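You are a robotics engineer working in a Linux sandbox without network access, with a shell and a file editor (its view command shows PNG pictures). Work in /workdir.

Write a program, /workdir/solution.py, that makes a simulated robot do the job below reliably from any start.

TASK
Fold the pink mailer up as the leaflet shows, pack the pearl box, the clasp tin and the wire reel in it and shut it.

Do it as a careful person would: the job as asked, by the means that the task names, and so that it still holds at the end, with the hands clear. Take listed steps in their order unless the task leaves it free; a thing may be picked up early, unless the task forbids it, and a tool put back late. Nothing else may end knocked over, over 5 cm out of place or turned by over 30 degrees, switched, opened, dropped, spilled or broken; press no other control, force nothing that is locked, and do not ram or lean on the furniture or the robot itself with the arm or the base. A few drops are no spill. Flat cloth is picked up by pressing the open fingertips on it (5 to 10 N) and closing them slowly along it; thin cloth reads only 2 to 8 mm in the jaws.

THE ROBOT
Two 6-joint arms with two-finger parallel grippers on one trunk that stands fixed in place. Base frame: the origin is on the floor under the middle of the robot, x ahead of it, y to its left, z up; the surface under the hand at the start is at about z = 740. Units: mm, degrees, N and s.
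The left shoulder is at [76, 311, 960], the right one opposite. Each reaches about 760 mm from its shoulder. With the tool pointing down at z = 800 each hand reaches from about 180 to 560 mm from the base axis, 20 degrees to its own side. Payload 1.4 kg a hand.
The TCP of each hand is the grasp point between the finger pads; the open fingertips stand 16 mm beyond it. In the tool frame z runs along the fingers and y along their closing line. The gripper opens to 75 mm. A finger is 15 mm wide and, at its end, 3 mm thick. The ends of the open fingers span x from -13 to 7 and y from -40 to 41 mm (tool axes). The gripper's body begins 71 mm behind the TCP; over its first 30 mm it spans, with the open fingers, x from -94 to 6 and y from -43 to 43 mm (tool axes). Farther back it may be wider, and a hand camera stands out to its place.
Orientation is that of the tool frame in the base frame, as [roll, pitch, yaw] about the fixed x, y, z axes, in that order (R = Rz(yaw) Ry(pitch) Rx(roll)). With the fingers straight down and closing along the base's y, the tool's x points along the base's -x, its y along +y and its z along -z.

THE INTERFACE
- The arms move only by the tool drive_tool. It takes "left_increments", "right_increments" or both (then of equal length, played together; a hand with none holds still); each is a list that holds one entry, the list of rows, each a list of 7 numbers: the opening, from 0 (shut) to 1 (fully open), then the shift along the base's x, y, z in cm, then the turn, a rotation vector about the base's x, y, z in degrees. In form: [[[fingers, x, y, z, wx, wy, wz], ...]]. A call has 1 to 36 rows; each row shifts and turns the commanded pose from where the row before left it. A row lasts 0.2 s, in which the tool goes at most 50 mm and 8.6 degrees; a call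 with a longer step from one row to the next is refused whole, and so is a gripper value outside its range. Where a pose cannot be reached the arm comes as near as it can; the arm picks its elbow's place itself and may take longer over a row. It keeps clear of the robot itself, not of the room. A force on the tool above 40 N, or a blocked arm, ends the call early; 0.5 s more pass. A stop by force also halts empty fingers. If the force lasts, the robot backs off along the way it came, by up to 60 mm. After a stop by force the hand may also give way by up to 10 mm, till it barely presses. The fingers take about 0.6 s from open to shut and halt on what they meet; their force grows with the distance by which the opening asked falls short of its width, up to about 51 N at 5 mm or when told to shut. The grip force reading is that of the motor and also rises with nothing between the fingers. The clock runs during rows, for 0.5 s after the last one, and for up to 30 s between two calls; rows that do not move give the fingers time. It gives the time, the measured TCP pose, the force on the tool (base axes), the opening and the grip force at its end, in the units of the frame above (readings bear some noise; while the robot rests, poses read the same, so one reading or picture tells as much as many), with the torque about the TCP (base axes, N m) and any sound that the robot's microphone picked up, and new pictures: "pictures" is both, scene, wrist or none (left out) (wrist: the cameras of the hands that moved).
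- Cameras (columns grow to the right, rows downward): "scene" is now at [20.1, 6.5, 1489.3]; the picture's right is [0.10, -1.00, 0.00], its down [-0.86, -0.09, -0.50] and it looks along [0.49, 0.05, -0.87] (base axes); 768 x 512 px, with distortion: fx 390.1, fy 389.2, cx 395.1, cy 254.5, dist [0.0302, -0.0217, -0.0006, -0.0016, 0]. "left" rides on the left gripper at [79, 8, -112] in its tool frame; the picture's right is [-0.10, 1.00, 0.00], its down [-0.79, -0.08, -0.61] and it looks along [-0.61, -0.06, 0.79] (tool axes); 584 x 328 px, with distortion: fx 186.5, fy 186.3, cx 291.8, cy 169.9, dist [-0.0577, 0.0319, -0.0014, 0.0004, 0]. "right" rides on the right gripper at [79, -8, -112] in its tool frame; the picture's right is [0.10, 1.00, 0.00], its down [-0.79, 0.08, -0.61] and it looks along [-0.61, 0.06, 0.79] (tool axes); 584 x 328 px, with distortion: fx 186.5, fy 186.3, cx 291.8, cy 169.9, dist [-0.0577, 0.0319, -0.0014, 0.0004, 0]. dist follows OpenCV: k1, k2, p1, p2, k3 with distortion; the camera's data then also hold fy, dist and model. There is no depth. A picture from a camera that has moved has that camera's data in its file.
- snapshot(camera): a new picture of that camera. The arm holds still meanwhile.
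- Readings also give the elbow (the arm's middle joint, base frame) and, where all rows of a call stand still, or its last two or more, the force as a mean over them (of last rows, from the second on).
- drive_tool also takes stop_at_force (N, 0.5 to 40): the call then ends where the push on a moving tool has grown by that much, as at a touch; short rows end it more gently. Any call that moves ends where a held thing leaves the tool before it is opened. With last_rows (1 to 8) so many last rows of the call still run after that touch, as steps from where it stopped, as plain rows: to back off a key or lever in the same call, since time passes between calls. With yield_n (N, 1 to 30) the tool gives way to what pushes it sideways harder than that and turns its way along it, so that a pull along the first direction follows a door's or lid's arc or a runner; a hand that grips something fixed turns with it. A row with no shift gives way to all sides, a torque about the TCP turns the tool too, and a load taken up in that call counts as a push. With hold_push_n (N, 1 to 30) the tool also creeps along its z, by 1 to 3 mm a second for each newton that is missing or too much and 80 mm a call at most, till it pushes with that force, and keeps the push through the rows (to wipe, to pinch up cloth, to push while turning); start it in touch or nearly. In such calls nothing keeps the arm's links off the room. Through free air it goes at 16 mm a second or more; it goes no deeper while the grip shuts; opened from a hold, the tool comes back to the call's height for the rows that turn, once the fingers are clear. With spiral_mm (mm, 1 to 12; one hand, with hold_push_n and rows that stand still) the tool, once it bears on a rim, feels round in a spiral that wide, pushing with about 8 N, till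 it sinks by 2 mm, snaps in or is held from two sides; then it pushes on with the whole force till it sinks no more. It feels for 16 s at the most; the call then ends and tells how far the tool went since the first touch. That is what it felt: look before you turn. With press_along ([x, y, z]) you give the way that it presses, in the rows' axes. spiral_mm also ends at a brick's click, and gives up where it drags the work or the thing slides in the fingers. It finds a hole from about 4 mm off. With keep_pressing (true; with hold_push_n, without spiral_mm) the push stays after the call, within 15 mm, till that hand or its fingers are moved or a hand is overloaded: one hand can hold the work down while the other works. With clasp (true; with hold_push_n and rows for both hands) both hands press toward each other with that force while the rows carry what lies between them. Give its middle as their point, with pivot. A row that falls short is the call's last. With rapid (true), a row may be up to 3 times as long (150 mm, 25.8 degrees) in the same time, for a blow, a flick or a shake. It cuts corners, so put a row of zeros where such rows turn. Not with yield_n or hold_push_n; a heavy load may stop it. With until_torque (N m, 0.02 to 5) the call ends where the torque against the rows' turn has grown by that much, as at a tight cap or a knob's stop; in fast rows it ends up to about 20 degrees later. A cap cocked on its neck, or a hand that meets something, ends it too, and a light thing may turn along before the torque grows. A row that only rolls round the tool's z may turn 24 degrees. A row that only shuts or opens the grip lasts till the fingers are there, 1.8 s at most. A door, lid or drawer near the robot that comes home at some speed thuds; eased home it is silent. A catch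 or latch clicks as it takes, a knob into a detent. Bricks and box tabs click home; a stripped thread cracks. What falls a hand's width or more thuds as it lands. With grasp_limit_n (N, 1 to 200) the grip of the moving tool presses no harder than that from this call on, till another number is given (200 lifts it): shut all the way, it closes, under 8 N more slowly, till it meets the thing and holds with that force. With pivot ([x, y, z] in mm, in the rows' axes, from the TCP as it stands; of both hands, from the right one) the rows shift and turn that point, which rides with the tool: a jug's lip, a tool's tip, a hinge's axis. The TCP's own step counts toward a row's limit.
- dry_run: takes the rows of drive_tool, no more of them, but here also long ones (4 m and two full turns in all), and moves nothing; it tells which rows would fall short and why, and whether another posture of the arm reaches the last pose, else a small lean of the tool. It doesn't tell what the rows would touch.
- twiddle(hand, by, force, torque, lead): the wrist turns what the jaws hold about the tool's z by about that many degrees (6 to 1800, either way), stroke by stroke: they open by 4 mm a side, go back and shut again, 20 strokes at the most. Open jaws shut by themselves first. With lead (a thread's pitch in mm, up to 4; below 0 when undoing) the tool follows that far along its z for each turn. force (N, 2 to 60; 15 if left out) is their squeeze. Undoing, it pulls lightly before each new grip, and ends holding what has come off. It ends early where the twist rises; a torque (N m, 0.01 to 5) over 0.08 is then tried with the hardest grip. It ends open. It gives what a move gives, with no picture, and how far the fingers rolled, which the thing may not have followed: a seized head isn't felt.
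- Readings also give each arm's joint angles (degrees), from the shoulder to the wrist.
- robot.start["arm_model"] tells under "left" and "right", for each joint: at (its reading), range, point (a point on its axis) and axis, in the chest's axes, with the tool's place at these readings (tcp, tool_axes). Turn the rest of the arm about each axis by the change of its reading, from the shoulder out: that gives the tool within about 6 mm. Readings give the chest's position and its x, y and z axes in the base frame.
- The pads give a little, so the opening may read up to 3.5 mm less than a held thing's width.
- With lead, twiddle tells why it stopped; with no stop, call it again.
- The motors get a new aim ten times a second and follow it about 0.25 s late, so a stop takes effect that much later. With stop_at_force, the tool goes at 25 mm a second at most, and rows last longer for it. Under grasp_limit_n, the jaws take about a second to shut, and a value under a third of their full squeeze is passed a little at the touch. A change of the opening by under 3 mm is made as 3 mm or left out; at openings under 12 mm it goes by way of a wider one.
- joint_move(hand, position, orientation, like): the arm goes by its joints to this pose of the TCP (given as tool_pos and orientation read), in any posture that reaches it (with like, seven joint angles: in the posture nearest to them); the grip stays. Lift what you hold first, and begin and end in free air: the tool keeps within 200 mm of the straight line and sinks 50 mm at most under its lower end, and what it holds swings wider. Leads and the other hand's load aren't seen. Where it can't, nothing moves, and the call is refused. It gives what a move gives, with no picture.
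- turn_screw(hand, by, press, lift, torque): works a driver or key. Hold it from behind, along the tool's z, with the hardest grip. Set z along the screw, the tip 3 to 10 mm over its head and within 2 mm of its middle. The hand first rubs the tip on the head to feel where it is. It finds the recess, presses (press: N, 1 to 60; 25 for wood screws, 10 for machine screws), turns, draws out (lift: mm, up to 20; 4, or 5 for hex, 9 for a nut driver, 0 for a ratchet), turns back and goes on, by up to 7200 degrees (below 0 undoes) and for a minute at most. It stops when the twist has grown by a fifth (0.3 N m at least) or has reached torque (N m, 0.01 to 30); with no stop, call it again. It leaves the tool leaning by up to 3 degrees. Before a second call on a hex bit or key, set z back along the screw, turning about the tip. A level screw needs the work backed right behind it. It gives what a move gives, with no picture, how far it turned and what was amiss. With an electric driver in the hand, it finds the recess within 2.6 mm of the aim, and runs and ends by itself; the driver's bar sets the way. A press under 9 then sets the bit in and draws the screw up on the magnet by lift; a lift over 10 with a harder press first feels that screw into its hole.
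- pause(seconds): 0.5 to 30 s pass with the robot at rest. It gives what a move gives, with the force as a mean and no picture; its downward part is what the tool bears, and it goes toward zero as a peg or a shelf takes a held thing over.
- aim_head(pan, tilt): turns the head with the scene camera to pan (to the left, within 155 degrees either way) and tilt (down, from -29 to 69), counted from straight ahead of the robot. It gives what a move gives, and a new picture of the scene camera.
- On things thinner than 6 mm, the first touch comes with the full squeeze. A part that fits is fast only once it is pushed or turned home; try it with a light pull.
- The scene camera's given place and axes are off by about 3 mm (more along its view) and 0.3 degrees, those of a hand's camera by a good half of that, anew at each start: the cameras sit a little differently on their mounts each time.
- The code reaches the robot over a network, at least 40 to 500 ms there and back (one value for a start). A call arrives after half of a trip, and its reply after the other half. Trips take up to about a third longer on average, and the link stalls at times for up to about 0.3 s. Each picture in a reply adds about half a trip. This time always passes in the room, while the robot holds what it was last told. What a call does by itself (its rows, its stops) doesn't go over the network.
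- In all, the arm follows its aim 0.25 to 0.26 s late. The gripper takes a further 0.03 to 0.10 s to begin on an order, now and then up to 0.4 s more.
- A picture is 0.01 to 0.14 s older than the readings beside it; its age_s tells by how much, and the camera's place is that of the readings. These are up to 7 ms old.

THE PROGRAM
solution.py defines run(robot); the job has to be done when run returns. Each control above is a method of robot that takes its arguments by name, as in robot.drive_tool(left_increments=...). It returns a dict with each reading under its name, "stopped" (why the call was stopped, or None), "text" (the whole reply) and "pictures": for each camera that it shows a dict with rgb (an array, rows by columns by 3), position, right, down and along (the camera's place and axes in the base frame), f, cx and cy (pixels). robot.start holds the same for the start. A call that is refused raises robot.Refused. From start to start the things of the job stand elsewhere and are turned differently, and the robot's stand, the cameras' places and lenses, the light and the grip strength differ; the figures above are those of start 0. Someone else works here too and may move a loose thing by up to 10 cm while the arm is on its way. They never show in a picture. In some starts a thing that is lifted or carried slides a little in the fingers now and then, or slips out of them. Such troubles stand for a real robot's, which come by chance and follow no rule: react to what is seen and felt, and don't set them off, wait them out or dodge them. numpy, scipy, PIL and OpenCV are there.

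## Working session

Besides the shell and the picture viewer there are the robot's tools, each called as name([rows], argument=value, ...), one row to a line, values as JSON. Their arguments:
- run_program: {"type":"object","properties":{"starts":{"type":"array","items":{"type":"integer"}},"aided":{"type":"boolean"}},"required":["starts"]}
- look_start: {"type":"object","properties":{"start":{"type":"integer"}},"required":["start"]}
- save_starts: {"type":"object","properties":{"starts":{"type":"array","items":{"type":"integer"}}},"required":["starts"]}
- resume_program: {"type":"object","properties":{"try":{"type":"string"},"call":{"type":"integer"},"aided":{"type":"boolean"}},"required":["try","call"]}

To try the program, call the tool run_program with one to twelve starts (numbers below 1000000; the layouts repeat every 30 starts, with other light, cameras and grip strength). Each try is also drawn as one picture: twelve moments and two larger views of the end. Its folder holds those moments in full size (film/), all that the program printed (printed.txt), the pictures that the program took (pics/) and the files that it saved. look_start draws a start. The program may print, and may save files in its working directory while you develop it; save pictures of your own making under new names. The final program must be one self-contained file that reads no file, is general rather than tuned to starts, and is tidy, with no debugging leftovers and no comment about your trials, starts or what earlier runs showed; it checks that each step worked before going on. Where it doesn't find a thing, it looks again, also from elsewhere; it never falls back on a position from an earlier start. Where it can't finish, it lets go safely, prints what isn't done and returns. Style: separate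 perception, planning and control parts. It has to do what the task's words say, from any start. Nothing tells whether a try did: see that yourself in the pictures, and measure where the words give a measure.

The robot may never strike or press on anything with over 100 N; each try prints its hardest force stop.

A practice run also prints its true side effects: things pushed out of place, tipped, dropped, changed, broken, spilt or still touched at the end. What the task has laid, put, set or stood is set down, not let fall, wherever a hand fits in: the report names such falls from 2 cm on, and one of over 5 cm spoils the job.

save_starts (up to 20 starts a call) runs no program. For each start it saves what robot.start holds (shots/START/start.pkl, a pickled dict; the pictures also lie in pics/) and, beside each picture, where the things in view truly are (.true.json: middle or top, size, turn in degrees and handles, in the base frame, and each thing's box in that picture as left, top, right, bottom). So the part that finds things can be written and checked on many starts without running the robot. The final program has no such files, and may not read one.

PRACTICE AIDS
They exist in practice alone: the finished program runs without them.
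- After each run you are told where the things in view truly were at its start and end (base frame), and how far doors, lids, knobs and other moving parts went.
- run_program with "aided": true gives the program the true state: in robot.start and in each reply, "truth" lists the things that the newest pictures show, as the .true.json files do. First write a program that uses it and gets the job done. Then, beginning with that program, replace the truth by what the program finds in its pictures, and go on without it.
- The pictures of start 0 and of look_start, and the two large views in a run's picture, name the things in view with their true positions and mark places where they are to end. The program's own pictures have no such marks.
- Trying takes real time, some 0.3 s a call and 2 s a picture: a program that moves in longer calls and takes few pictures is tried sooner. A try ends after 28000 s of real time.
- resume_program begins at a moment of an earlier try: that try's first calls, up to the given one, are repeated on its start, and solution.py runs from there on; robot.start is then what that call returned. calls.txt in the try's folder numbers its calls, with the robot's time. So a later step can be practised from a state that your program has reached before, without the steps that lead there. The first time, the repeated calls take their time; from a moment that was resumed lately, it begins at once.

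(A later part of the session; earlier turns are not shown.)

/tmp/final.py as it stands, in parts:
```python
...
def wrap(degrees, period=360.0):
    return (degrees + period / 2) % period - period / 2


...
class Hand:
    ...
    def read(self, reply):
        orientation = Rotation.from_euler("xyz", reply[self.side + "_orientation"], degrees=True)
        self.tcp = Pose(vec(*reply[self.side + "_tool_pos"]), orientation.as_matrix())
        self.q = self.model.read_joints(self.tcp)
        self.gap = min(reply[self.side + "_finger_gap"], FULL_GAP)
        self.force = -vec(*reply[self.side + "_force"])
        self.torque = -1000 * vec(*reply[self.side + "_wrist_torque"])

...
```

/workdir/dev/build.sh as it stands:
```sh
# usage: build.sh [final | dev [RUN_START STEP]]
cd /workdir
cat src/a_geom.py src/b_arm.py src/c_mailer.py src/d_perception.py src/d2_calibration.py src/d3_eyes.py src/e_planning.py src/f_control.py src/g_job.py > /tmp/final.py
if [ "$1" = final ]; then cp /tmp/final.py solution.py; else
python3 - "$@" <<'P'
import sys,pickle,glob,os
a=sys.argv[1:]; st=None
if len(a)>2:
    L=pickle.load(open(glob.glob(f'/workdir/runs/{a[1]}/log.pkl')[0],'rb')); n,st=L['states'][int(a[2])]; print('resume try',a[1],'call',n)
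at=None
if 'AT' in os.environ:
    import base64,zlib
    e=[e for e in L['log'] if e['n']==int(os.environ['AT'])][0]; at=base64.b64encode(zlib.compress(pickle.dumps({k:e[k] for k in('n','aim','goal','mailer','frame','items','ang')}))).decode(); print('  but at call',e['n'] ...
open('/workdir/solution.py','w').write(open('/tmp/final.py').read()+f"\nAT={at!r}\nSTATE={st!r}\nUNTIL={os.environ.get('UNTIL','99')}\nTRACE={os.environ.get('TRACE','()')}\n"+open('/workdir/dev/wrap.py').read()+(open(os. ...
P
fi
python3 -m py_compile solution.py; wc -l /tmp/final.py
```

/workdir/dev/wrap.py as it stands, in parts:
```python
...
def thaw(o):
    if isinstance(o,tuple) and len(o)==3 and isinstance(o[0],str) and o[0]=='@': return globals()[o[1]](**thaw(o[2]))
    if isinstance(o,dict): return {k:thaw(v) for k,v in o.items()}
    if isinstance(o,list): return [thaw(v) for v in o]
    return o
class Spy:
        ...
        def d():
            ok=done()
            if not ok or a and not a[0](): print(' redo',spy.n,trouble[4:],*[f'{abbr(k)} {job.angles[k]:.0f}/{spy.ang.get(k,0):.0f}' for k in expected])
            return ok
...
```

```bash
cd /workdir && cat src/f_control.py
```

```text
# ======================================================================================
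# Control
# ======================================================================================

class Hand:
    """State of one arm: what it was last told and what it last read."""

    MOST_LAG, MOST_TWIST = 91.0, 17.3    # aimed farther off than this, an arm counts as blocked

    def __init__(self, side, reply):
        self.side = side
        self.model = ArmModel(side)
        self.read(reply)
        self.aim, self.trim = self.q.copy(), np.zeros(6)
        self.goal = Goal(self.tip, self.gap)

    def read(self, reply):
        orientation = Rotation.from_euler("xyz", reply[self.side + "_orientation"], degrees=True)
        self.tcp = Pose(vec(*reply[self.side + "_tool_pos"]), orientation.as_matrix())
        self.q = self.model.read_joints(self.tcp)
        self.gap = min(reply[self.side + "_finger_gap"], FULL_GAP)
        self.force = -vec(*reply[self.side + "_force"])
        self.torque = -1000 * vec(*reply[self.side + "_wrist_torque"])

    @property
    def tip(self):
        return self.model.tip(self.q - UNSEEN_FLEX * (self.aim - self.q))

    def forget_aim(self, loaded=False):
        """After a stop the arm is aimed where it stands; after falling short, where its load shows."""
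        slopes = self.model.jacobian(self.q, self.tcp.p)
        wind_up = (np.degrees(slopes[:3].T @ self.force) + slopes[3:].T @ self.torque) / JOINT_STIFFNESS
        self.aim, self.trim = self.q + wind_up * loaded, np.zeros(6)
        self.goal = Goal(self.tip, self.goal.gap)

    def strain(self, q, aim):
        """The lag of an arm at q behind an aim, as a share of what is allowed."""
        lag = self.model.read_tcp(q).inverse() @ self.model.read_tcp(aim)
        return max(np.linalg.norm(lag.p) / self.MOST_LAG, np.linalg.norm(turn_vector(lag.R)) / self.MOST_TWIST)

    def aim_for(self, goal, trim=0.0):
        """The joint aims at which the arm rests at the goal with the goal's force."""
        q = self.model.joints(goal.pose)
        lead = trim + (1 + UNSEEN_FLEX) * self.model.wind_up(q, goal.force, goal.pose.apply(goal.contact))
        return np.clip(q + lead / max(1.0, self.strain(q, q + lead)), JOINT_LOW + 2, JOINT_HIGH - 2)


class Motion:
    """Moves the two soft arms along goals for their true fingertips."""

    ROW_TIME, MAX_ROWS = 0.2, 36

    def __init__(self, robot):
        self.robot = robot
        self.hands = {side: Hand(side, robot.start) for side in SIDES}
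        self.reply, self.clicks = robot.start, 0

    def __getitem__(self, side):
        return self.hands[side]

    def _rows(self, hand, aims):
        """Rows of drive_tool that lead through these (joint aim, gap) pairs."""
        rows, before = [], hand.model.read_tcp(hand.aim)
        for q, gap in aims:
            after = hand.model.read_tcp(q)
            shift, spin = after.p - before.p, turn_vector(after.R @ before.R.T)
            parts = int(max(np.linalg.norm(shift) / 48, np.linalg.norm(spin) / 8.4)) + 1
            rows += [[float(v) for v in (gap / FULL_GAP, *shift / parts / 10, *spin / parts)]] * parts
            before = after
        return rows

    def _read(self):
        for hand in self.hands.values():
            hand.read(self.reply)
        self.clicks += (self.reply.get("heard") or "").count("click")

    def wait(self, seconds):
        self.reply = self.robot.pause(seconds=seconds)
        self._read()

    def _play(self, aims, rest=0, **options):
        rows = {side: self._rows(self[side], aims[side]) for side in aims}
        count = max(len(r) for r in rows.values()) + rest
        for side, r in rows.items():
            r += [[r[-1][0]] + [0.0] * 6] * (count - len(r))
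            self[side].aim = aims[side][-1][0]
        for first in range(0, count, self.MAX_ROWS):
            self.reply = self.robot.drive_tool(
                **{side + "_increments": [r[first:first + self.MAX_ROWS]] for side, r in rows.items()},
                **options)
            self._read()
            stopped = self.reply["stopped"]
            if stopped and "left the tool" in stopped:
                return self._go_on(aims, first + int(re.search(r"\d+", stopped)[0]), rest, **options)
            halted = [side for side in SIDES if stopped or side + " hand out of reach" in self.reply["text"]]
            for side in halted:
                self[side].forget_aim(loaded=not stopped)
            if halted:
                raise Setback(stopped or "a pose is out of reach")

    def _go_on(self, aims, done, rest, **options):
        """Card that springs away from the fingers stops the robot; this takes up the rest of the way."""
        remaining = {}
        for side, hand in self.hands.items():
            path = aims.get(side, [(hand.aim, hand.goal.gap)])
            remaining[side], hand.aim = path[min(done, len(path) - 1):], hand.q
        self._play(remaining, rest, **options)

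    def move(self, paths, speed=120.0, rest=0, keep_trim=False, **options):
        """Leads the hands along straight lines through lists of goals, in step with each other."""
        stages = {side: [] for side in paths}
        for index in range(max(len(goals) for goals in paths.values())):
            legs = {side: (self[side].goal, goals[min(index, len(goals) - 1)]) for side, goals in paths.items()}
            count = int(max(a.distance(b) for a, b in legs.values()) / (speed * self.ROW_TIME)) + 1
            for side, (a, b) in legs.items():
                stages[side] += [a.towards(b, (k + 1) / count) for k in range(count)]
                self[side].goal = b
        aims = {}
        for side, goals in stages.items():
            hand, old_trim = self[side], self[side].trim
            if not keep_trim:
                before = hand.aim_for(goals[-3]) if len(goals) > 2 else hand.aim - old_trim
                hand.trim = JOINT_FRICTION * np.tanh((hand.aim_for(goals[-1]) - before) / 0.5)
            trims = np.linspace(old_trim, hand.trim, len(goals) + 1)[1:]
            aims[side] = [(hand.aim_for(goal, trim), goal.gap) for goal, trim in zip(goals, trims)]
        self._play(aims, rest, **options)

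    def travel(self, goals, **options):
        """Takes the hands through free air to one goal each, joint by joint."""
        for _ in range(3):
            self._swing(goals, **options)
            astray = [side for side in goals if np.abs(self[side].aim - self[side].q).max() > 1.2]
            for side in astray:
                self[side].forget_aim()
            if not astray:
                return

    def _swing(self, goals, **options):
        ends = {side: self[side].aim_for(goal) for side, goal in goals.items()}
        count = int(max(np.linalg.norm((ends[side] - self[side].aim) * vec(1.4, 1.4, 1.3, 1.2, 1, 1))
                        for side in goals) / 7) + 2
        shares = np.linspace(0, 1, count + 1)[1:]
        shares = (shares + shares ** 2 * (3 - 2 * shares)) / 2
        aims = {}
        for side, goal in goals.items():
            hand, way = self[side], ends[side] - self[side].aim
            hand.goal, hand.trim = goal, JOINT_FRICTION * np.tanh(way / 0.5)
            aims[side] = [(hand.aim + s * (way + hand.trim), goal.gap) for s in shares]
        self._play(aims, **options)

    def settle(self, *sides, tolerance=1.2, tries=3, ignore=None):
        """Trims the aims till the fingertips are at their goals, but for the direction `ignore`."""
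        for _ in range(tries):
            aims = {}
            for side in sides:
                hand = self[side]
                tip, goal = hand.tip, hand.goal.pose
                miss, twist = goal.p - tip.p, turn_vector(goal.R @ tip.R.T)
                if ignore is not None:
                    miss = miss - ignore * (miss @ ignore)
                step = hand.model.joints(Pose(tip.p + miss, goal.R)) - hand.model.joints(tip)
                step /= max(1.0, np.abs(step).max() / 4)
                if (max(np.linalg.norm(miss), np.linalg.norm(twist)) > tolerance
                        and hand.strain(hand.q, hand.aim + step) < 1.06):
                    hand.trim = hand.trim + step
                    aims[side] = [(hand.aim + step / 2, hand.goal.gap), (hand.aim + step, hand.goal.gap)]
            if not aims:
                return
            self._play(aims)

    def land(self, side, goal):
        """Goes the last bit from where the hand truly is, making up for its sag."""
        hand = self[side]
        hand.goal = replace(hand.goal, pose=hand.tip)
        hand.trim = hand.aim - hand.aim_for(hand.goal)
        self.move({side: [goal]}, speed=30, keep_trim=True)

    def set_gap(self, gaps, limit=None):
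        """Opens or shuts the fingers where the hands stand, and waits for them."""
        for side, gap in gaps.items():
            self[side].goal = replace(self[side].goal, gap=gap)
        options = {} if limit is None else {"grasp_limit_n": limit}
        self._play({side: [(self[side].aim, gap)] for side, gap in gaps.items()}, rest=3, **options)


class Hands:
    """Both hands at work on the mailer, with goals given in its frame."""

    STUCK = 22.0

    def __init__(self, motion):
        self.motion, self.frame, self.hold = motion, WORK_PLACE, None

    def tip(self, side):
        return self.frame.inverse() @ self.motion[side].tip

    def move_both(self, paths, **options):
        self.motion.move({side: [goal.seen_from(self.frame) for goal in goals]
                          for side, goals in paths.items()}, **options)

    def move(self, side, goals, **options):
        self.move_both({side: goals}, **options)

    def travel(self, goals):
        self.motion.travel({side: goal.seen_from(self.frame) for side, goal in goals.items()})

    def approach(self, side, way, tolerance=2.0):
        """Travels to the first goal of a way and follows the rest of it."""
        self.travel({side: way[0]})
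        self.move(side, way[1:])
        self.motion.settle(side, tolerance=tolerance)

    def rest(self, place, sides=SIDES):
        """Takes to their resting places those hands that are not there yet."""
        goals = {side: place(side).opened(self.motion[side].goal.gap) for side in sides
                 if np.linalg.norm(self.motion[side].tip.p - place(side).pose.p) > 20}
        if goals:
            self.motion.travel(goals)

    def bear_on(self, side, goal):
        """Touches down gently before it presses with the goal's force."""
        self.move(side, [goal.pushing(2 * unit(goal.force))], speed=30, keep_trim=True)
        self.move(side, [goal], speed=70, keep_trim=True)

    def press_down(self, hold):
        """Lands the hand that hovers at the start of the hold's way."""
        self.move(hold.side, hold.way[1:])
        self.motion.settle(hold.side, tolerance=2)
        self.hold = hold
        self.bear_on(hold.side, hold.goal)

    def push(self, goals, **options):
        """Moves the free hand, with the holding one braced against its force, unless it sticks."""
        holder, side = self.hold.side, OTHER[self.hold.side]
        for part in np.array_split(goals, (len(goals) + 2) // 3):
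            self.move_both({side: part, holder: [bracing(self.hold, goal) for goal in part]}, **options)
            if np.linalg.norm(self.tip(side).p - part[-1].pose.p) > self.STUCK:
                raise Setback("the card does not give way")

    def push_harder(self, side, progress, enough, step=0.7, most=15):
        """Adds to a hand's force bit by bit, till the card has yielded enough or is about to."""
        hand, before = self.motion[side], progress(self.tip(side))
        for _ in np.arange(0, most, step):
            now = progress(self.tip(side))
            if now + 1.5 * (now - before) > enough:
                return
            harder, before = hand.goal.pushing(hand.goal.force + step * unit(hand.goal.force)), now
            self.motion.move({side: [harder]}, keep_trim=True, rest=5)

    def let_go(self):
        hold, self.hold = self.hold, None
        slack = Goal(Pose(self.tip(hold.side).p, hold.goal.pose.R))
        self.move(hold.side, [slack, slack.opened(hold.way[-1].gap)], speed=100, rest=2)
        self.move(hold.side, hold.way[::-1], speed=100)

    def withdraw(self):
        """After a setback: eases off, draws the hands back the way that they point, and rests them."""
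        holder = self.hold and self.hold.side
        for side in sorted(SIDES, key=lambda s: s == holder):
            hand = self.motion[side]
            slack = Goal(hand.tip, min(FULL_GAP, hand.gap + 14) * (hand.gap > 1))
            with suppress(Setback):
                if side == holder:
                    self.let_go()
                elif np.linalg.norm(slack.pose.p - self.frame.p) < 400:
                    self.motion.move({side: [slack]}, rest=2)
                    self.motion.move({side: [slack.backed(25).shifted(z=5), slack.backed(75).shifted(z=30)]})
            with suppress(Setback):
                self.rest(gate, [side])
```

```bash
cd /workdir && sed -n 1,330p src/e_planning.py
```

```text
# ======================================================================================
# Planning: goals for the fingertips, in the mailer's frame unless said otherwise
# ======================================================================================

@dataclass
class Goal:
    """Where the fingertips are to be, how far apart, and the force that they are to exert.

    The force acts at `contact`, a point in the frame of the fingertips.
    """
    pose: Pose
    gap: float = 0.0
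    force: np.ndarray = field(default_factory=lambda: np.zeros(3))
    contact: np.ndarray = field(default_factory=lambda: np.zeros(3))

    def towards(self, other, share):
        return Goal(self.pose.towards(other.pose, share), other.gap,
                    self.force + share * (other.force - self.force),
                    self.contact + share * (other.contact - self.contact))

    def distance(self, other):
        """How far off another goal is, with a degree or a newton counting as 3 mm."""
        return max(np.linalg.norm(other.pose.p - self.pose.p),
                   3 * np.linalg.norm(turn_vector(other.pose.R @ self.pose.R.T)),
                   3 * np.linalg.norm(other.force - self.force))

    def seen_from(self, frame):
        """This goal, given in a frame, in the coordinates that the frame is given in."""
        return replace(self, pose=frame @ self.pose, force=frame.R @ self.force)

    def shifted(self, x=0.0, y=0.0, z=0.0):
        return Goal(self.pose.shifted(vec(x, y, z)), self.gap)

    def backed(self, distance):
        return self.shifted(*-distance * self.pose.R[:, 2])

    def opened(self, gap):
        return Goal(self.pose, gap)

    def pushing(self, force):
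        return replace(self, force=force)


def slant(side, azimuth, elevation, roll=0.0):
    """Tool orientation for work on the mailer.

    The fingers point towards the lid at azimuth 0 and inward from the hand's own side at 90,
    and elevation tips them down. At roll 0 the jaws close level, with the camera underneath.
    """
    ahead = vec(-SIGN[side] * sin(azimuth), cos(azimuth), 0)
    beside = vec(-SIGN[side] * cos(azimuth), -sin(azimuth), 0)
    below = -ahead * sin(elevation) - EZ * cos(elevation)
    return tool_axes(ahead * cos(elevation) - EZ * sin(elevation), below * cos(roll) + beside * sin(roll))


def reach(side, outward, y, z, *angles):
    """A goal so far out on the hand's own side, with the tool slanted by the angles."""
    return Goal(Pose(vec(SIGN[side] * outward, y, z), slant(side, *angles)))


def bearing_down(axes, press, lean=0.1):
    """A downward force that leans a little along the fingers, so that they do not slide back."""
    return press * (lean * unit(axes[:, 2] * vec(1, 1, 0)) - EZ)


def panel_pose(name, angles):
    return Mailer(None).folded(angles).placements()[name]


def crease_moment(name, angle, rest=0.0, set_share=0.6):
    """Moment (N mm) to hold a crease that rested at `rest` and takes a set as it is bent farther."""
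    width = np.ptp(PANELS[name].outline @ PANELS[name].axis)
    return 0.026 * width * max(0, angle - max(rest, set_share * (angle - 12)))


# ---- Places to wait and to look from ------------------------------------------------

TIPPING_PLACE, WORK_PLACE = on_table(425, -25, -110), on_table(440, 0, -90)
EAR_PLACE, CURLING_PLACE = on_table(434, 0, -90), on_table(428, 0, -90)
FIRST_VIEWS = [(250, 100, 180, 35, 25, -70), (150, -40, 120, 35, 75, -80),
               (240, -100, 200, 85, 30, 95), (130, 0, 120, 105, 85, 100)]
CLOSE_VIEWS = [(130, 40, 60, 40, 70, -90), (130, 60, 100, 105, 55, 20), (200, -100, 110, 90, 30, 55),
               (150, -30, 160, 15, 25, -50), (140, -120, 120, 0, 85, 45)]


def clear_of_table(side):
    """In the robot's frame: high up and out of the scene camera's way."""
    return Goal(Pose(vec(255, -470 * SIGN[side], 985), tool_axes(-EZ, -EX)))


def gate(side):
    """In the robot's frame: beside the standing lid, with the hand camera on the box."""
    return reach(side, 200, -50, 190, 75, 45).seen_from(WORK_PLACE)


def viewpoint(side, view):
    """In the robot's frame: a pose from which the hand camera sees the flat blank."""
    return reach(side, *view).opened(FULL_GAP).seen_from(on_table(410, 0, -90))


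# ---- Sliding the blank on the table -------------------------------------------------

OUTER_SPOTS = [(f"{side} {name}", vec(SIGN[side] * x, y, CARD)) for side in SIDES for name, x, y in
               (("front ear", 120, -88), ("back ear", 120, 88), ("lid wing", 110, 185),
                ("outer wall", 130, -20), ("outer wall", 130, 0), ("outer wall", 130, 20))]
OTHER_SPOTS = [(name, vec(sign * x, y, CARD)) for sign in (-1, 1) for name, x, y in
               (("front wall", 40, -88), ("base", 40, 0), ("back wall", 40, 88), ("lid", 35, 175), ("tuck", 45, 255))
               ] + [(side + " inner wall", vec(SIGN[side] * 198, 0, CARD)) for side in SIDES]


def square_place(table):
    """Where the blank lies for lifting its front wall and side walls."""
    return on_table(max(395, table.edge + 80), 0, -90)


def lifting_place(table):
    """Where the right hand can take the lid by its wing."""
    return on_table(max(400, table.edge + 112), -85, -128)


def short_of_leaflet(mailer, frame, table):
    """The frame, drawn towards the robot as far as the mailer needs to stay clear of the leaflet."""
    return frame.shifted(-EX * max(0, mailer.placed(frame).corners()[:, 0].max() - table.leaflet + 16))


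def slide_frames(mailer, target, table, share=1.0, count=6):
    """The mailer's frames along a share of its way to a target."""
    middle, start = vec(0, 50, 0), mailer.frame
    frames = [start]
    for s in np.linspace(0, share, count)[1:]:
        R = start.towards(target, s).R
        frame = Pose((1 - s) * start.apply(middle) + s * target.apply(middle) - R @ middle, R)
        frames.append(short_of_leaflet(mailer, frame, table))
    return frames


def heading_from(model, point):
    return np.degrees(np.arctan2(point[1] - model.foot[1], point[0] - model.foot[0]))


def pointing(heading, elevation):
    ahead = vec(cos(heading), sin(heading), 0)
    return tool_axes(ahead * cos(elevation) - EZ * sin(elevation), -ahead)


def ease(model, pose):
    """How comfortably an arm takes a pose: clear of its joint limits and of the robot's trunk."""
    q = model.joints(pose)
    nearest = min(pose.apply(vec(76, 0, -127))[0], model.chain(q)[0][4][0])
    return min(model.margin(pose), q[2] - 40, (nearest - 180) / 3)


def slide_tracks(model, spots, frames, table, elevations):
    """The tracks that one hand can follow with a spot of the blank, as (elevation, poses).

    A slanted finger digs in if it is pushed ahead, so it then points inward, across its way.
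    """
    for spot in spots:
        points = np.array([frame.apply(spot) for frame in frames])
        if max(table.edge + 28, 280) < points[:, 0].min() and points[:, 0].max() < table.leaflet - 90:
            straight, (x, y, _) = heading_from(model, points.mean(0)), points[-1] - points[0]
            headings = sorted((straight, straight + 45 * model.sign),
                              key=lambda heading: max(0.5 * np.hypot(x, y), x * cos(heading) + y * sin(heading)))
            for elevation, heading in product(elevations, headings):
                poses = [Pose(p, pointing(heading if elevation < 70 else straight, elevation)) for p in points]
                if min(ease(model, pose) for pose in poses) > 12:
                    yield elevation, poses
                    break


def plan_slide(models, mailer, target, table):
    """In the robot's frame: poses of two fingertips that drag the blank as far as they can, or None."""
    poses = mailer.placements()
    spots = [spot for name, spot in OUTER_SPOTS + OTHER_SPOTS * int(mailer.angles["back wall"] < 10)
             if poses[name].apply(spot)[2] < 3 * CARD]
    elevations = (88, 80, 72, 64) if mailer.angles["back wall"] < 65 else (56, 62, 50)
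    for share in (1, 0.8, 0.65, 0.5, 0.4, 0.3, 0.2):
        frames = slide_frames(mailer, target, table, share)
        pairs = [(min(left_elevation, right_elevation) + 0.1 * min(np.linalg.norm(left[0].p - right[0].p), 300),
                  {LEFT: left, RIGHT: right})
                 for (left_elevation, left), (right_elevation, right)
                 in product(*(list(slide_tracks(models[side], spots, frames, table, elevations))
                              for side in SIDES))
                 if min(a.p[1] - b.p[1] for a, b in zip(left, right)) > 170]
        if pairs:
            return max(pairs, key=lambda pair: pair[0])[1]
    return None


def dragging(poses, press=5.0, friction=0.7):
    """Goals that come down on the first pose and pull the card through the others."""
    ways = np.gradient([pose.p for pose in poses], axis=0)
    pulls = [press * (friction * way / max(np.linalg.norm(way), 1.5) - EZ) for way in ways]
    return [Goal(poses[0]).shifted(z=-1), Goal(poses[0], 0, -press * EZ)] + [
        Goal(pose, 0, pull) for pose, pull in zip(poses, pulls)]


# ---- Raising a flat flap ------------------------------------------------------------

class Pinch:
    """One fingertip bears on the card behind a crease, and the other swings the flap's edge up."""

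    PRESS, PULL, SQUEEZE, BEHIND, SWING = 20.0, 5.0, 11, 7.0, (8, 16, 25, 34, 44)

    def __init__(self, side, name, spot, azimuth, elevation):
        self.side, self.name, self.panel = side, name, PANELS[name]
        self.span = self.panel.length + self.BEHIND
        self.gap = min(FULL_GAP, self.span + 8)
        middle = vec(*spot, 0) + self.panel.outward * (self.gap / 2 - self.BEHIND)
        self.upright = Goal(Pose(middle, slant(side, azimuth, elevation)), self.gap)
        self.inner = EY * np.sign(self.upright.pose.R[:, 1] @ -self.panel.outward)
        self.force = bearing_down(self.upright.pose.R, self.PRESS, 0.15)

    def start(self, inward=0.0):
        """The open jaws on the table, tilted so that the outer fingertip is sure to touch it."""
        pose = self.upright.pose.shifted(-inward * self.panel.outward)
        return Goal(pose.turned(-4 * self.panel.axis, pose.p), self.gap)

    def landed(self, start):
        return replace(start, force=self.force - 0.6 * self.PULL * self.panel.outward,
                       contact=0.33 * self.inner * self.gap)

    def swung(self, landed, angle, width, load=1.0, share=1.0):
        """The jaws turned about the inner fingertip, from the pose in which they have landed."""
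        R, finger = turn(self.panel.axis * angle) @ landed.R, self.inner * width / 2
        pose = Pose(landed.apply(self.inner * self.gap / 2) - R @ finger, R)
        return Goal(pose, self.panel.length - 14, load * (self.force - self.PULL * self.panel.outward), share * finger)

    def release(self, landed, width, gap):
        eased = self.swung(landed, 0.7 * self.SWING[-1], width, 0.25)
        free = eased.opened(gap)
        return [eased, free, free.shifted(z=3), free.backed(30).shifted(z=8),
                self.upright.opened(gap).shifted(z=75)]


FRONT_PINCH = Pinch(RIGHT, "front wall", (40, -56.5), 90, 65)
WING_PINCH = Pinch(RIGHT, "right lid wing", (87, 190), 0, 50)
HEM_PINCHES = [Pinch(side, side + " inner wall", (168.1 * SIGN[side], 0), 0, 68) for side in SIDES]


# ---- Holding the base down ----------------------------------------------------------

@dataclass
class Hold:
    """A hand's hold on the mailer, and the way by which it comes and goes."""
    side: str
    goal: Goal
    way: list


def floor_hold(side, outward, y, angles, way):
    """Shut fingertips that press on the base; the way is given as offsets from them."""
    spot = reach(side, outward, y, CARD, *angles)
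    return Hold(side, spot.pushing(bearing_down(spot.pose.R, 15)),
                [spot.shifted(SIGN[side] * out, back, up) for out, back, up in way + [(0, 0, 6)]])


LIFT_HOLD = floor_hold(LEFT, -15, -12, (5, 53, -85), [(0, -15, 77)])
BACK_HOLD = floor_hold(LEFT, 0, -14, (12, 35, 90), [(0, 0, 77)])
FRONT_HOLD = floor_hold(LEFT, 78, 25, (77, 51, -25), [(40, -25, 110), (5, -5, 50)])
SIDE_HOLDS = {side: floor_hold(side, 58, -9, (14, 62, 12), [(10, -30, 110), (0, -5, 50)]) for side in SIDES}


def bracing(hold, push):
    """The holding hand's goal while the other one pushes: it takes up what friction does not."""
    level, down = push.force * vec(1, 1, 0), max(0, -push.force[2])
    size = max(np.linalg.norm(level), 1e-6)
    return hold.goal.pushing(hold.goal.force * max(0.65, 1 - down / 30)
                             - 0.8 * level * max(0, size - 0.35 * down) / size)


# ---- Back and front walls -----------------------------------------------------------

def lifting(wall, wing=None, gap=0.0, rest=None):
    """The right jaws on the lid's wing, which they bend back flat as they raise the back wall.

    They push through the lid's crease, so that only the wall's crease is bent.
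    """
    wing = np.interp(wall, (0, 50, 102), (33, 12, -15)) if wing is None else wing
    poses = Mailer(None).folded({"back wall": wall, "right lid wing": wing}).placements()
    jaws = poses["right lid wing"] @ Pose(vec(121, 188, 0),
                                          tool_axes(-vec(cos(20), sin(20), 0), vec(sin(20), -cos(20), 0)))
    moment = 0 if rest is None else crease_moment("back wall", wall + 8, rest) + 25 * cos(wall)
    return Goal(jaws, gap, poses["lid"].R[:, 2] * moment / WALL,
                jaws.inverse().apply(poses["lid"].apply(vec(50, HALF_DEPTH + WALL, 0))))


def way_onto_wing(wall, wing):
    """The open jaws come in with the wing's edge between them, as low as the table lets them."""
    slope = max(wing + 8, 33 - wall)
    start = lifting(wall, slope, np.interp(wing, (20, 30), (26, 32)))
    above = max(3, PANELS["right lid wing"].length * sin(wing) + 2 - 34 * sin(slope))
    lid = panel_pose("lid", {"back wall": wall})
    return [start.shifted(45, 0, 60)] + [start.shifted(*lid.R @ vec(out, 0, above)) for out in (40, 18)] + [start]


def behind_back_wall(angle, rest):
    """The fingertip on the outer face of the back wall, turned so as to meet it end on at last."""
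    def at(*values):
        return np.interp(angle, (40, 62, 90, 105, 120, 135, 150), values)

    axes = slant(RIGHT, at(82, 92, 110, 119, 126, 134, 141), at(21, 21, 23, 28, 36, 46, 55), 90)
    wall = panel_pose("back wall", {"back wall": angle})
    moment = (crease_moment("back wall", angle, rest, 0.55) + 25 * cos(angle) * (angle > rest)
              + 18 * max(0, angle - 140))
    return Goal(Pose(wall.apply(vec(70, HALF_DEPTH + 55, -4)), axes), 0, wall.R[:, 2] * moment / 55)


def back_wall_under(tip):
    """The angle of the back wall, if a fingertip at this pose touches its outer face."""
    _, y, z = tip.p - vec(0, HALF_DEPTH, CARD / 2)
    return np.degrees(np.arctan2(z, y) + np.arctan2(4, np.hypot(y, z)))


def way_behind_back_wall(angle):
    """From the side, through the notch between the ear and the lid's wing."""
    wall, goal = panel_pose("back wall", {"back wall": angle}), behind_back_wall(min(angle, 72), angle)
    return [Goal(Pose(wall.apply(vec(outward, HALF_DEPTH + radius, -behind)), goal.pose.R))
            for outward, radius, behind in ((185, 80, 12), (125, 70, 21), (70, 55, 17))]


def on_front_edge(angle, rest):
    """The finger's flank under the edge of the front wall, which clings to it as it goes up."""
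    wall = panel_pose("front wall", {"front wall": angle})
    edge = wall.apply(vec(-32, -HALF_DEPTH - WALL, -1.5))
    force = (np.interp(angle, (35, 60), (1.5, 0)) * EY
             + wall.R[:, 2] * crease_moment("front wall", angle, rest) / WALL)
    return Goal(Pose(edge + vec(0, 1, -min(14, edge[2] - 7.5)), slant(RIGHT, 52, 47, -62)), 0,
                force - 0.25 * force[1] * EX)
```

```bash
cd /workdir && sed -n 330,613p src/e_planning.py
```

```text
def under_front_wall(angle, rest):
    """The fingertip on the outer face of the front wall, turned so as to meet it end on."""
    def at(*values):
        return np.interp(angle, (45, 75, 100, 150), values)

    wall = panel_pose("front wall", {"front wall": angle})
    point = wall.apply(vec(-33, -HALF_DEPTH - at(44, 48, 50, 50), -at(13, 6, 3, 3)))
    axes = slant(RIGHT, at(45, 32, 28, 28), at(38, 29, 26, 38), at(0, 10, 20, 35))
    force = wall.R[:, 2] * (crease_moment("front wall", angle, rest) + 25 * max(0, angle - 137)) / 50
    return Goal(Pose(point, axes), 0, force - 0.25 * force[1] * EX)


def behind_ear(side, end, wall, angle, rest=0.0):
    name, stages = f"{side} {end} ear", (0, 45, 90, 120, 152)
    first, last = {BACK: (vec(84, 36, 60), vec(12, 42, 10)), FRONT: (vec(35, 42, -15), vec(88, 46, 5))}[end]
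    ear = panel_pose(name, {end + " wall": wall, name: angle})
    height = np.interp(angle, stages, (10, 15, 24, 17, 10))
    force = ear.R[:, 2] * crease_moment(name, angle, rest) / 43
    force[2] += 0 if rest else np.interp(angle, stages, (0, 0.4, 0, -1.2, -1.8))
    x, y, z = ear.apply(vec(SIGN[side] * 138, END_SIGN[end] * (HALF_DEPTH + height), -5))
    axes = slant(side, *first + (last - first) * np.clip(angle / 152, 0, 1))
    return Goal(Pose(vec(x, y, max(z, 10)), axes), 0, force)


def way_behind_ear(side, end, wall, angle):
    start = behind_ear(side, end, wall, min(angle - 20, -30)).shifted(y=0.75 * END_SIGN[end] * max(0, -angle - 24))
    return [start.shifted(SIGN[side] * 50, 0, 60), start.shifted(SIGN[side] * 25, 0, 8), start]


def righting(side, end, angle):
    """A fingertip on the front wall, or a finger's flank round the corner of the back wall."""
    outward, angles, past = {BACK: (96, (62, 21, 90), 11), FRONT: (70, (35, 48, -10), 0)}[end]
    wall, axes = panel_pose(end + " wall", {end + " wall": angle}), slant(side, *angles)
    point = wall.apply(vec(SIGN[side] * outward, END_SIGN[end] * (HALF_DEPTH + 47), -5.5))
    return Goal(Pose(point + past * axes[:, 2], axes), 0, wall.R[:, 2] * 0.8 * (angle > 85))


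def before_wing(side, angle):
    """A fingertip on the inner face of a wing of the standing lid."""
    wing = panel_pose(side + " lid wing", {"back wall": 87, side + " lid wing": angle})
    return Goal(Pose(wing.apply(vec(SIGN[side] * 127, 181.5, 5)), slant(side, 35, 40)))


# ---- Side walls ---------------------------------------------------------------------

# Outer wall's angle, angle of the two creases beyond it, the inner fingertip's distance from
# the last crease, gap, elevation, lean towards the lid, and the force outward and upward.
ROLL_STAGES = np.array([
    (8, 24, 45, 0, 30, 0, 0, 0.4), (30, 37, 43, 0, 28, 0, -0.5, 0.2), (50, 44, 38, 0, 24, 4, -0.8, 0),
    (53, 46, 36, 15, 23, 5, -0.8, 0), (55, 48, 36, 30, 22, 6, -0.8, 0), (58, 51, 36, 45, 21, 7, -0.9, 0),
    (60, 54, 37, 58, 20, 8, -1, -0.3), (70, 75, 39, 58, 32, 18, -1.2, -1), (78, 100, 42, 54, 60, 30, -1.2, -1.5),
    (85, 125, 44, 48, 81, 30, -1.5, -2), (88, 138, 46, 42, 86, 30, -1.8, -2.3), (89, 150, 48, 35, 89, 30, -2, -2.5),
    (90, 155, 51, 33, 90, 30, -2, -3.5)])


def rolling(side, outer, bend, distance, gap, elevation, lean, outward, upward):
    """The jaws astride a side wall as it is rolled over its ears."""
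    s, top = SIGN[side], max(0, bend - 18 * max(0, 1 - bend / 70)) / 2
    inner = panel_pose(side + " inner wall",
                       {side + " outer wall": outer, side + " wall top": top, side + " inner wall": bend - top})
    axes = turn(EX * lean) @ slant(side, np.interp(elevation, (30, 70), (78, 90)), elevation, 90)
    across = axes[:, 1] * np.sign(axes[:, 1] @ vec(-s * sin(elevation), 0, cos(elevation)))
    point = inner.apply(vec(s * (168.1 + distance), -8, -CARD / 2))
    return Goal(Pose(point - across * gap / 2, axes), gap, vec(s * outward, 0, upward))


def rolled(side, gap):
    return rolling(side, 90, 180, 48, 10, 90, 30, 0, 0).opened(gap)


def plan_roll(side, outer, bend):
    """The way to a side wall that stands at these angles, and the goals that roll it up from there.

    A wall that has been bent before is raised first, so that its inner half passes over the ears.
    """
    if outer + bend < 110:
        way = [reach(side, outward, -8, z, 78, 30, 90) for outward, z in ((255, 70), (245, 8))]
        return way, [reach(side, 217, -8, 8, 78, 30, 90)] + [rolling(side, *stage) for stage in ROLL_STAGES]

    def astride(outer, bend, wider=0.0):
        totals = ROLL_STAGES[:, :2].sum(1)
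        distance, gap, *slope, _, upward = (np.interp(max(152, outer + bend), totals, c) for c in ROLL_STAGES.T[2:])
        return rolling(side, outer, bend, distance, gap + wider, *slope, 0, upward * (bend > loose))

    loose = min(bend - 25, 130)
    entry = astride(outer, loose, 8)
    return [entry.backed(65), entry], [astride(88, angle) for angle in np.linspace(loose, 155, 6)]


def on_wall_top(side, down=0.0):
    return reach(side, 92, -5, 68, 78, 30, 90).pushing(-down * EZ)


def locked_side(side):
    return {f"{side} {name}": angle for name, angle in
            (("back ear", 90), ("front ear", 90), ("outer wall", 90), ("wall top", 81), ("inner wall", 98))}


# ---- The lid ------------------------------------------------------------------------

TRAY = {"back wall": 88, "front wall": 88, **locked_side(LEFT), **locked_side(RIGHT)}
WING_IN = 92.0


def lid_lean(mailer):
    """How far the lid is lowered, as if the back wall stood as it does in TRAY."""
    return mailer.angles["lid"] + mailer.angles["back wall"] - TRAY["back wall"]


def lid_poses(lean, tuck=0.0, wing=88.0):
    angles = {"lid": lean, "tuck": tuck, "left lid wing": wing, "right lid wing": wing}
    return Mailer(None).folded({**TRAY, **angles}).placements()


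def front_wall_grip(side, gap=0.0):
    return reach(side, 42, -57, 40, 90, 44).opened(gap)


def curling(lean, tuck, gap=0.0, loaded=False):
    """The right jaws on the tuck's corner."""
    poses = lid_poses(lean, tuck)
    lid = poses["lid"]
    jaws = poses["tuck"] @ Pose(vec(62, 267, 0), tool_axes(-vec(sin(68), cos(68), 0), vec(-cos(68), sin(68), 0)))
    moment = 4.3 * (tuck - 0.6 * max(0, tuck - 12)) - 4.5 * (lean + 0.6 * max(0, -lean - 12))
    return Goal(jaws, gap, -lid.R[:, 2] * moment / 109.5 * loaded, jaws.inverse().apply(lid.apply(vec(10, 229, 0))))


def way_onto_tuck(lean, tuck):
    """For a lid that leans back out of reach, the jaws stay short of it and open wider."""
    short = np.clip((-lean - 10) / 2, 0, 9)
    start = curling(lean + short, tuck, 38 + 4 * short)
    entry = start.backed(75).pose
    return [Goal(entry.turned(-7 * EZ, entry.p), start.gap), start]


def wing_grip(side, wing, lean, gap=0.0, down=0.0):
    """The jaws on a wing, far enough out for the inner finger to pass the curled tuck."""
    s = SIGN[side]
    jaws = Pose(vec(s * 129, 196, 0), tool_axes(vec(-s * cos(43), -sin(43), 0), vec(s, -1, 0)))
    return Goal(lid_poses(lean, wing=wing)[side + " lid wing"] @ jaws, gap, -down * EZ)


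def folding_wing(side, wing, lean, frame):
    """In the robot's frame: the jaws fold a wing square to the lid, and take the box to WORK_PLACE."""
    return [wing_grip(side, wing + share * (WING_IN - wing), np.interp(share, (0, 0.3, 0.7, 1), (lean, 0, 3, 11)),
                      down=1).seen_from(frame.towards(WORK_PLACE, share)) for share in np.linspace(0, 1, 7)[1:]]


def on_ridge(lean, down=0.0):
    """The half open right jaws over the tuck's crease, which cannot slip out from between them."""
    point = lid_poses(lean)["lid"].apply(vec(15, 229, -CARD / 2))
    return Goal(Pose(point + vec(0, -1, np.interp(lean, (35, 60), (3, -3))), slant(RIGHT, 88, 56)), 22, -down * EZ)


def backstop():
    """The left finger's flank behind the back wall, to keep the box from sliding away."""
    spot = reach(LEFT, 45, HALF_DEPTH + 10, 48, 82, 44, 38)
    return Hold(LEFT, spot, [spot.shifted(-70, 6, 75), spot.shifted(-20, 10, 20), spot.shifted(y=10)])


def astride_ridge(lean, tuck, down=0.0, inward=0.0, wide=False):
    """The right jaws across the tuck's crease, one on the tuck and one on the lid."""
    poses = lid_poses(lean, tuck)
    front = poses["tuck"].apply(vec(2, 270, -CARD / 2))
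    span = poses["lid"].apply(vec(2, 173, -CARD / 2)) - front
    gap, tilt = (74, -10) if wide else (np.linalg.norm(span), np.degrees(np.arctan2(span[2], span[1])))
    axes = turn(EX * tilt) @ slant(RIGHT, 90, 58)
    middle = front + vec(0, cos(tilt), sin(tilt)) * gap / 2 - 2 * axes[:, 2]
    return Goal(Pose(middle, axes), gap, vec(0, inward, -down))


def curling_in(lean, tuck):
    """The jaws curl the tuck till its edge is over the inside of the box."""
    high = min(lean + 3, 54)
    return [astride_ridge(lean + 3, tuck + 10, 1, 0.3, True), astride_ridge(max(high, 44), 86, 2, 0.8, True)] + [
        astride_ridge(max(high, angle), *stage) for angle, *stage in
        ((48, 94, 2.4, 1.4), (50, 106, 3.0, 2.0), (51, 119, 3.4, 2.4))]


def off_tuck(lean, down=0.0):
    """One of the open jaws keeps the lid down, and the other has let the tuck spring to the front wall."""
    axes, gap = turn(EX * 7) @ slant(RIGHT, 90, 58), 65
    spot = lid_poses(lean)["lid"].apply(vec(2, 173, -CARD / 2))
    return Goal(Pose(spot - vec(0, cos(7), sin(7)) * gap / 2 - 2 * axes[:, 2], axes), gap, -down * EZ)


def on_lid(lean, down=0.0):
    point = lid_poses(lean)["lid"].apply(vec(0, 211.5, -CARD / 2))
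    return Goal(Pose(point + 3 * EZ, slant(RIGHT, 70, 68)), 0, -down * EZ)


# ---- The things to be packed --------------------------------------------------------

OPEN_GAP = 68.0


@dataclass
class Grasp:
    """In the robot's frame: a way to take an item, and how awkward it is."""
    pose: Pose
    elevation: float
    cost: float


def around_item(spot, axes, floor):
    """The fingertips' pose when the jaws are round the middle of an item."""
    return Pose(vec(spot[0], spot[1], floor + ITEM_HEIGHT / 2) + 5 * axes[:, 2], axes)


def packing_elevation(item):
    return 74 if item.round else 57


def plan_grasp(model, item, elevations=(90, 82, 74, 66, 57, 50, 45), leans=(0, -6, 6, -12, 12)):
    """The easiest grasp of an item as it lies, or None. The jaws square up a box that is askew."""
    if item.round:
        turns = [(heading_from(model, item.pose.p) + by, 0.05 * abs(by)) for by in range(-90, 91, 30)]
    else:
        turns = [(yaw_of(item.pose) + end + by, 0.9 * abs(by)) for end in (0, 180) for by in range(-24, 25, 12)]
    grasps = []
    for (heading, cost), elevation, lean in product(turns, elevations, leans):
        axes = turn(lean * vec(cos(heading), sin(heading), 0)) @ pointing(heading, elevation)
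        pose = around_item(item.pose.p, axes, TABLE_Z + 0.45 * abs(lean))
        room = 8 + min(ease(model, pose), ease(model, pose.shifted(60 * EZ)))
        if room > 0:
            cost += 2 * abs(lean) + 0.1 * abs(elevation - 70) + 2 * max(0, 15 - room)
            grasps.append(Grasp(pose, elevation, cost))
    return min(grasps, key=lambda grasp: grasp.cost, default=None)


def plan_packing_grasp(model, item):
    """A grasp that leaves the item level when the hand reaches into the box."""
    return plan_grasp(model, item, [packing_elevation(item)], [0])


def packing_hands(items):
    """The round things go to one end of the box each, and the other one between them."""
    round_ones = sorted((item for item in items if item.round), key=lambda item: -item.pose.p[1])
    return {**{item.name: LEFT if item.pose.p[1] > 0 else RIGHT for item in items},
            **{item.name: side for item, side in zip(round_ones, SIDES)}}


def packing_way(side, item):
    """The way into the box, past the standing lid, down to the item's place."""
    if item.round:
        axes = turn(EX * 11) @ slant(side, 90, packing_elevation(item))
        place = around_item((SIGN[side] * (item.width / 2 + 29), 2), axes, CARD + 4.4)
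    else:
        place = around_item((0, 5), slant(side, 0, packing_elevation(item)), CARD)
    return [Goal(place).shifted(SIGN[side] * outward - place.p[0] * (outward > 0), y, z) for outward, y, z in
            ((250, -40, 60), (160, -35, 85), (0, -25, 85), (0, -6, 55), (0, 0, 18), (0, 0, 1))]


def working_area(mailer, table):
    """In the robot's frame: outlines of the parts of the table that the mailer or a hand will sweep."""
    frames = slide_frames(mailer, square_place(table), table, count=16) + [lifting_place(table), WORK_PLACE]
    blank = [mailer.placed(frame).corners() for frame in frames]
    hands_beside_box = WORK_PLACE.apply(list(product((-365, 365), (-150, 110), [0])))
    hand_at_wing = lifting_place(table).apply([(180, 225, 0), (250, 225, 0), (230, 315, 0), (170, 315, 0)])
    return [cv2.convexHull(points[:, :2].astype(np.float32))
            for points in (np.vstack(blank + [hands_beside_box]), hand_at_wing)]


def room_from(area, point):
    return -max(cv2.pointPolygonTest(outline, (float(point[0]), float(point[1])), True) for outline in area)


def plan_parking(model, item, others, area, table):
    """In the robot's frame: the best spot outside the working area to set an item down, or None."""
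    spots = []
    for spot in table_grid(np.arange(280, 620, 15.0), np.arange(-560, 561, 10.0)).reshape(-1, 3):
        room = min(room_from(area, spot) - 55, table.room(spot) - 42,
                   *(np.linalg.norm(spot - other.pose.p) - 95 for other in others))
        if room > -12:
            pose = around_item(spot, pointing(heading_from(model, spot), packing_elevation(item)), TABLE_Z)
            comfort = min(ease(model, pose), ease(model, pose.shifted(60 * EZ)))
            if comfort > 4:
                merit = 8 * min(comfort, 16) + min(room, 25) + 30 * min(room, 0)
                spots.append((np.linalg.norm(spot - item.pose.p) - merit, spot))
    return min(spots, key=lambda entry: entry[0])[1] if spots else None
```

```bash
cd /workdir && python3 - <<'P'
s=open('dev/wrap.py').read()
if "setdefault('right'" not in s:
    s=s.replace("o[0]=='@': return globals()[o[1]](**thaw(o[2]))","o[0]=='@':\n        d=thaw(o[2])\n        if o[1]=='Table': d.setdefault('right',-600); d.setdefault('left',600)\n        return globals()[o[1]](**d)")
    open('dev/wrap.py','w').write(s)
P
grep -n "class Table" -A22 src/*.py | head -40; sh dev/build.sh dev; awk 'length>120' /tmp/final.py
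```

```text
src/d_perception.py:215:class Table:
src/d_perception.py-216-    """The free part of the table: from its front edge to the foot of the leaflet, and between its ends."""
src/d_perception.py-217-    edge: float
src/d_perception.py-218-    leaflet: float
src/d_perception.py-219-    right: float
src/d_perception.py-220-    left: float
src/d_perception.py-221-
src/d_perception.py-222-    def room(self, point):
src/d_perception.py-223-        """How far inside the free part a point is."""
src/d_perception.py-224-        return min(point[0] - self.edge, self.leaflet - point[0], point[1] - self.right, self.left - point[1])
src/d_perception.py-225-
src/d_perception.py-226-
src/d_perception.py-227-def table_grid(xs, ys):
src/d_perception.py-228-    return np.stack(np.meshgrid(xs, ys, [TABLE_Z], indexing="ij"), -1)[:, :, 0]
src/d_perception.py-229-
src/d_perception.py-230-
src/d_perception.py-231-def wood_colour(picture):
src/d_perception.py-232-    """Warmth and lightness of the table top."""
src/d_perception.py-233-    grid = table_grid(np.arange(360, 680, 8.0), np.arange(-560, 560, 8.0))
src/d_perception.py-234-    warmth, light, pink, clear = (picture.sample(values, grid) for values in
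src/d_perception.py-235-                                  (picture.warmth, picture.light, picture.pink, picture.clear))
src/d_perception.py-236-    bare = (clear > 0) & (pink < 0.2) & (warmth > 0.25)
src/d_perception.py-237-    return (np.median(warmth[bare]), np.median(light[bare])) if bare.sum() > 30 else (0.65, 4.3)
2397 /tmp/final.py
```

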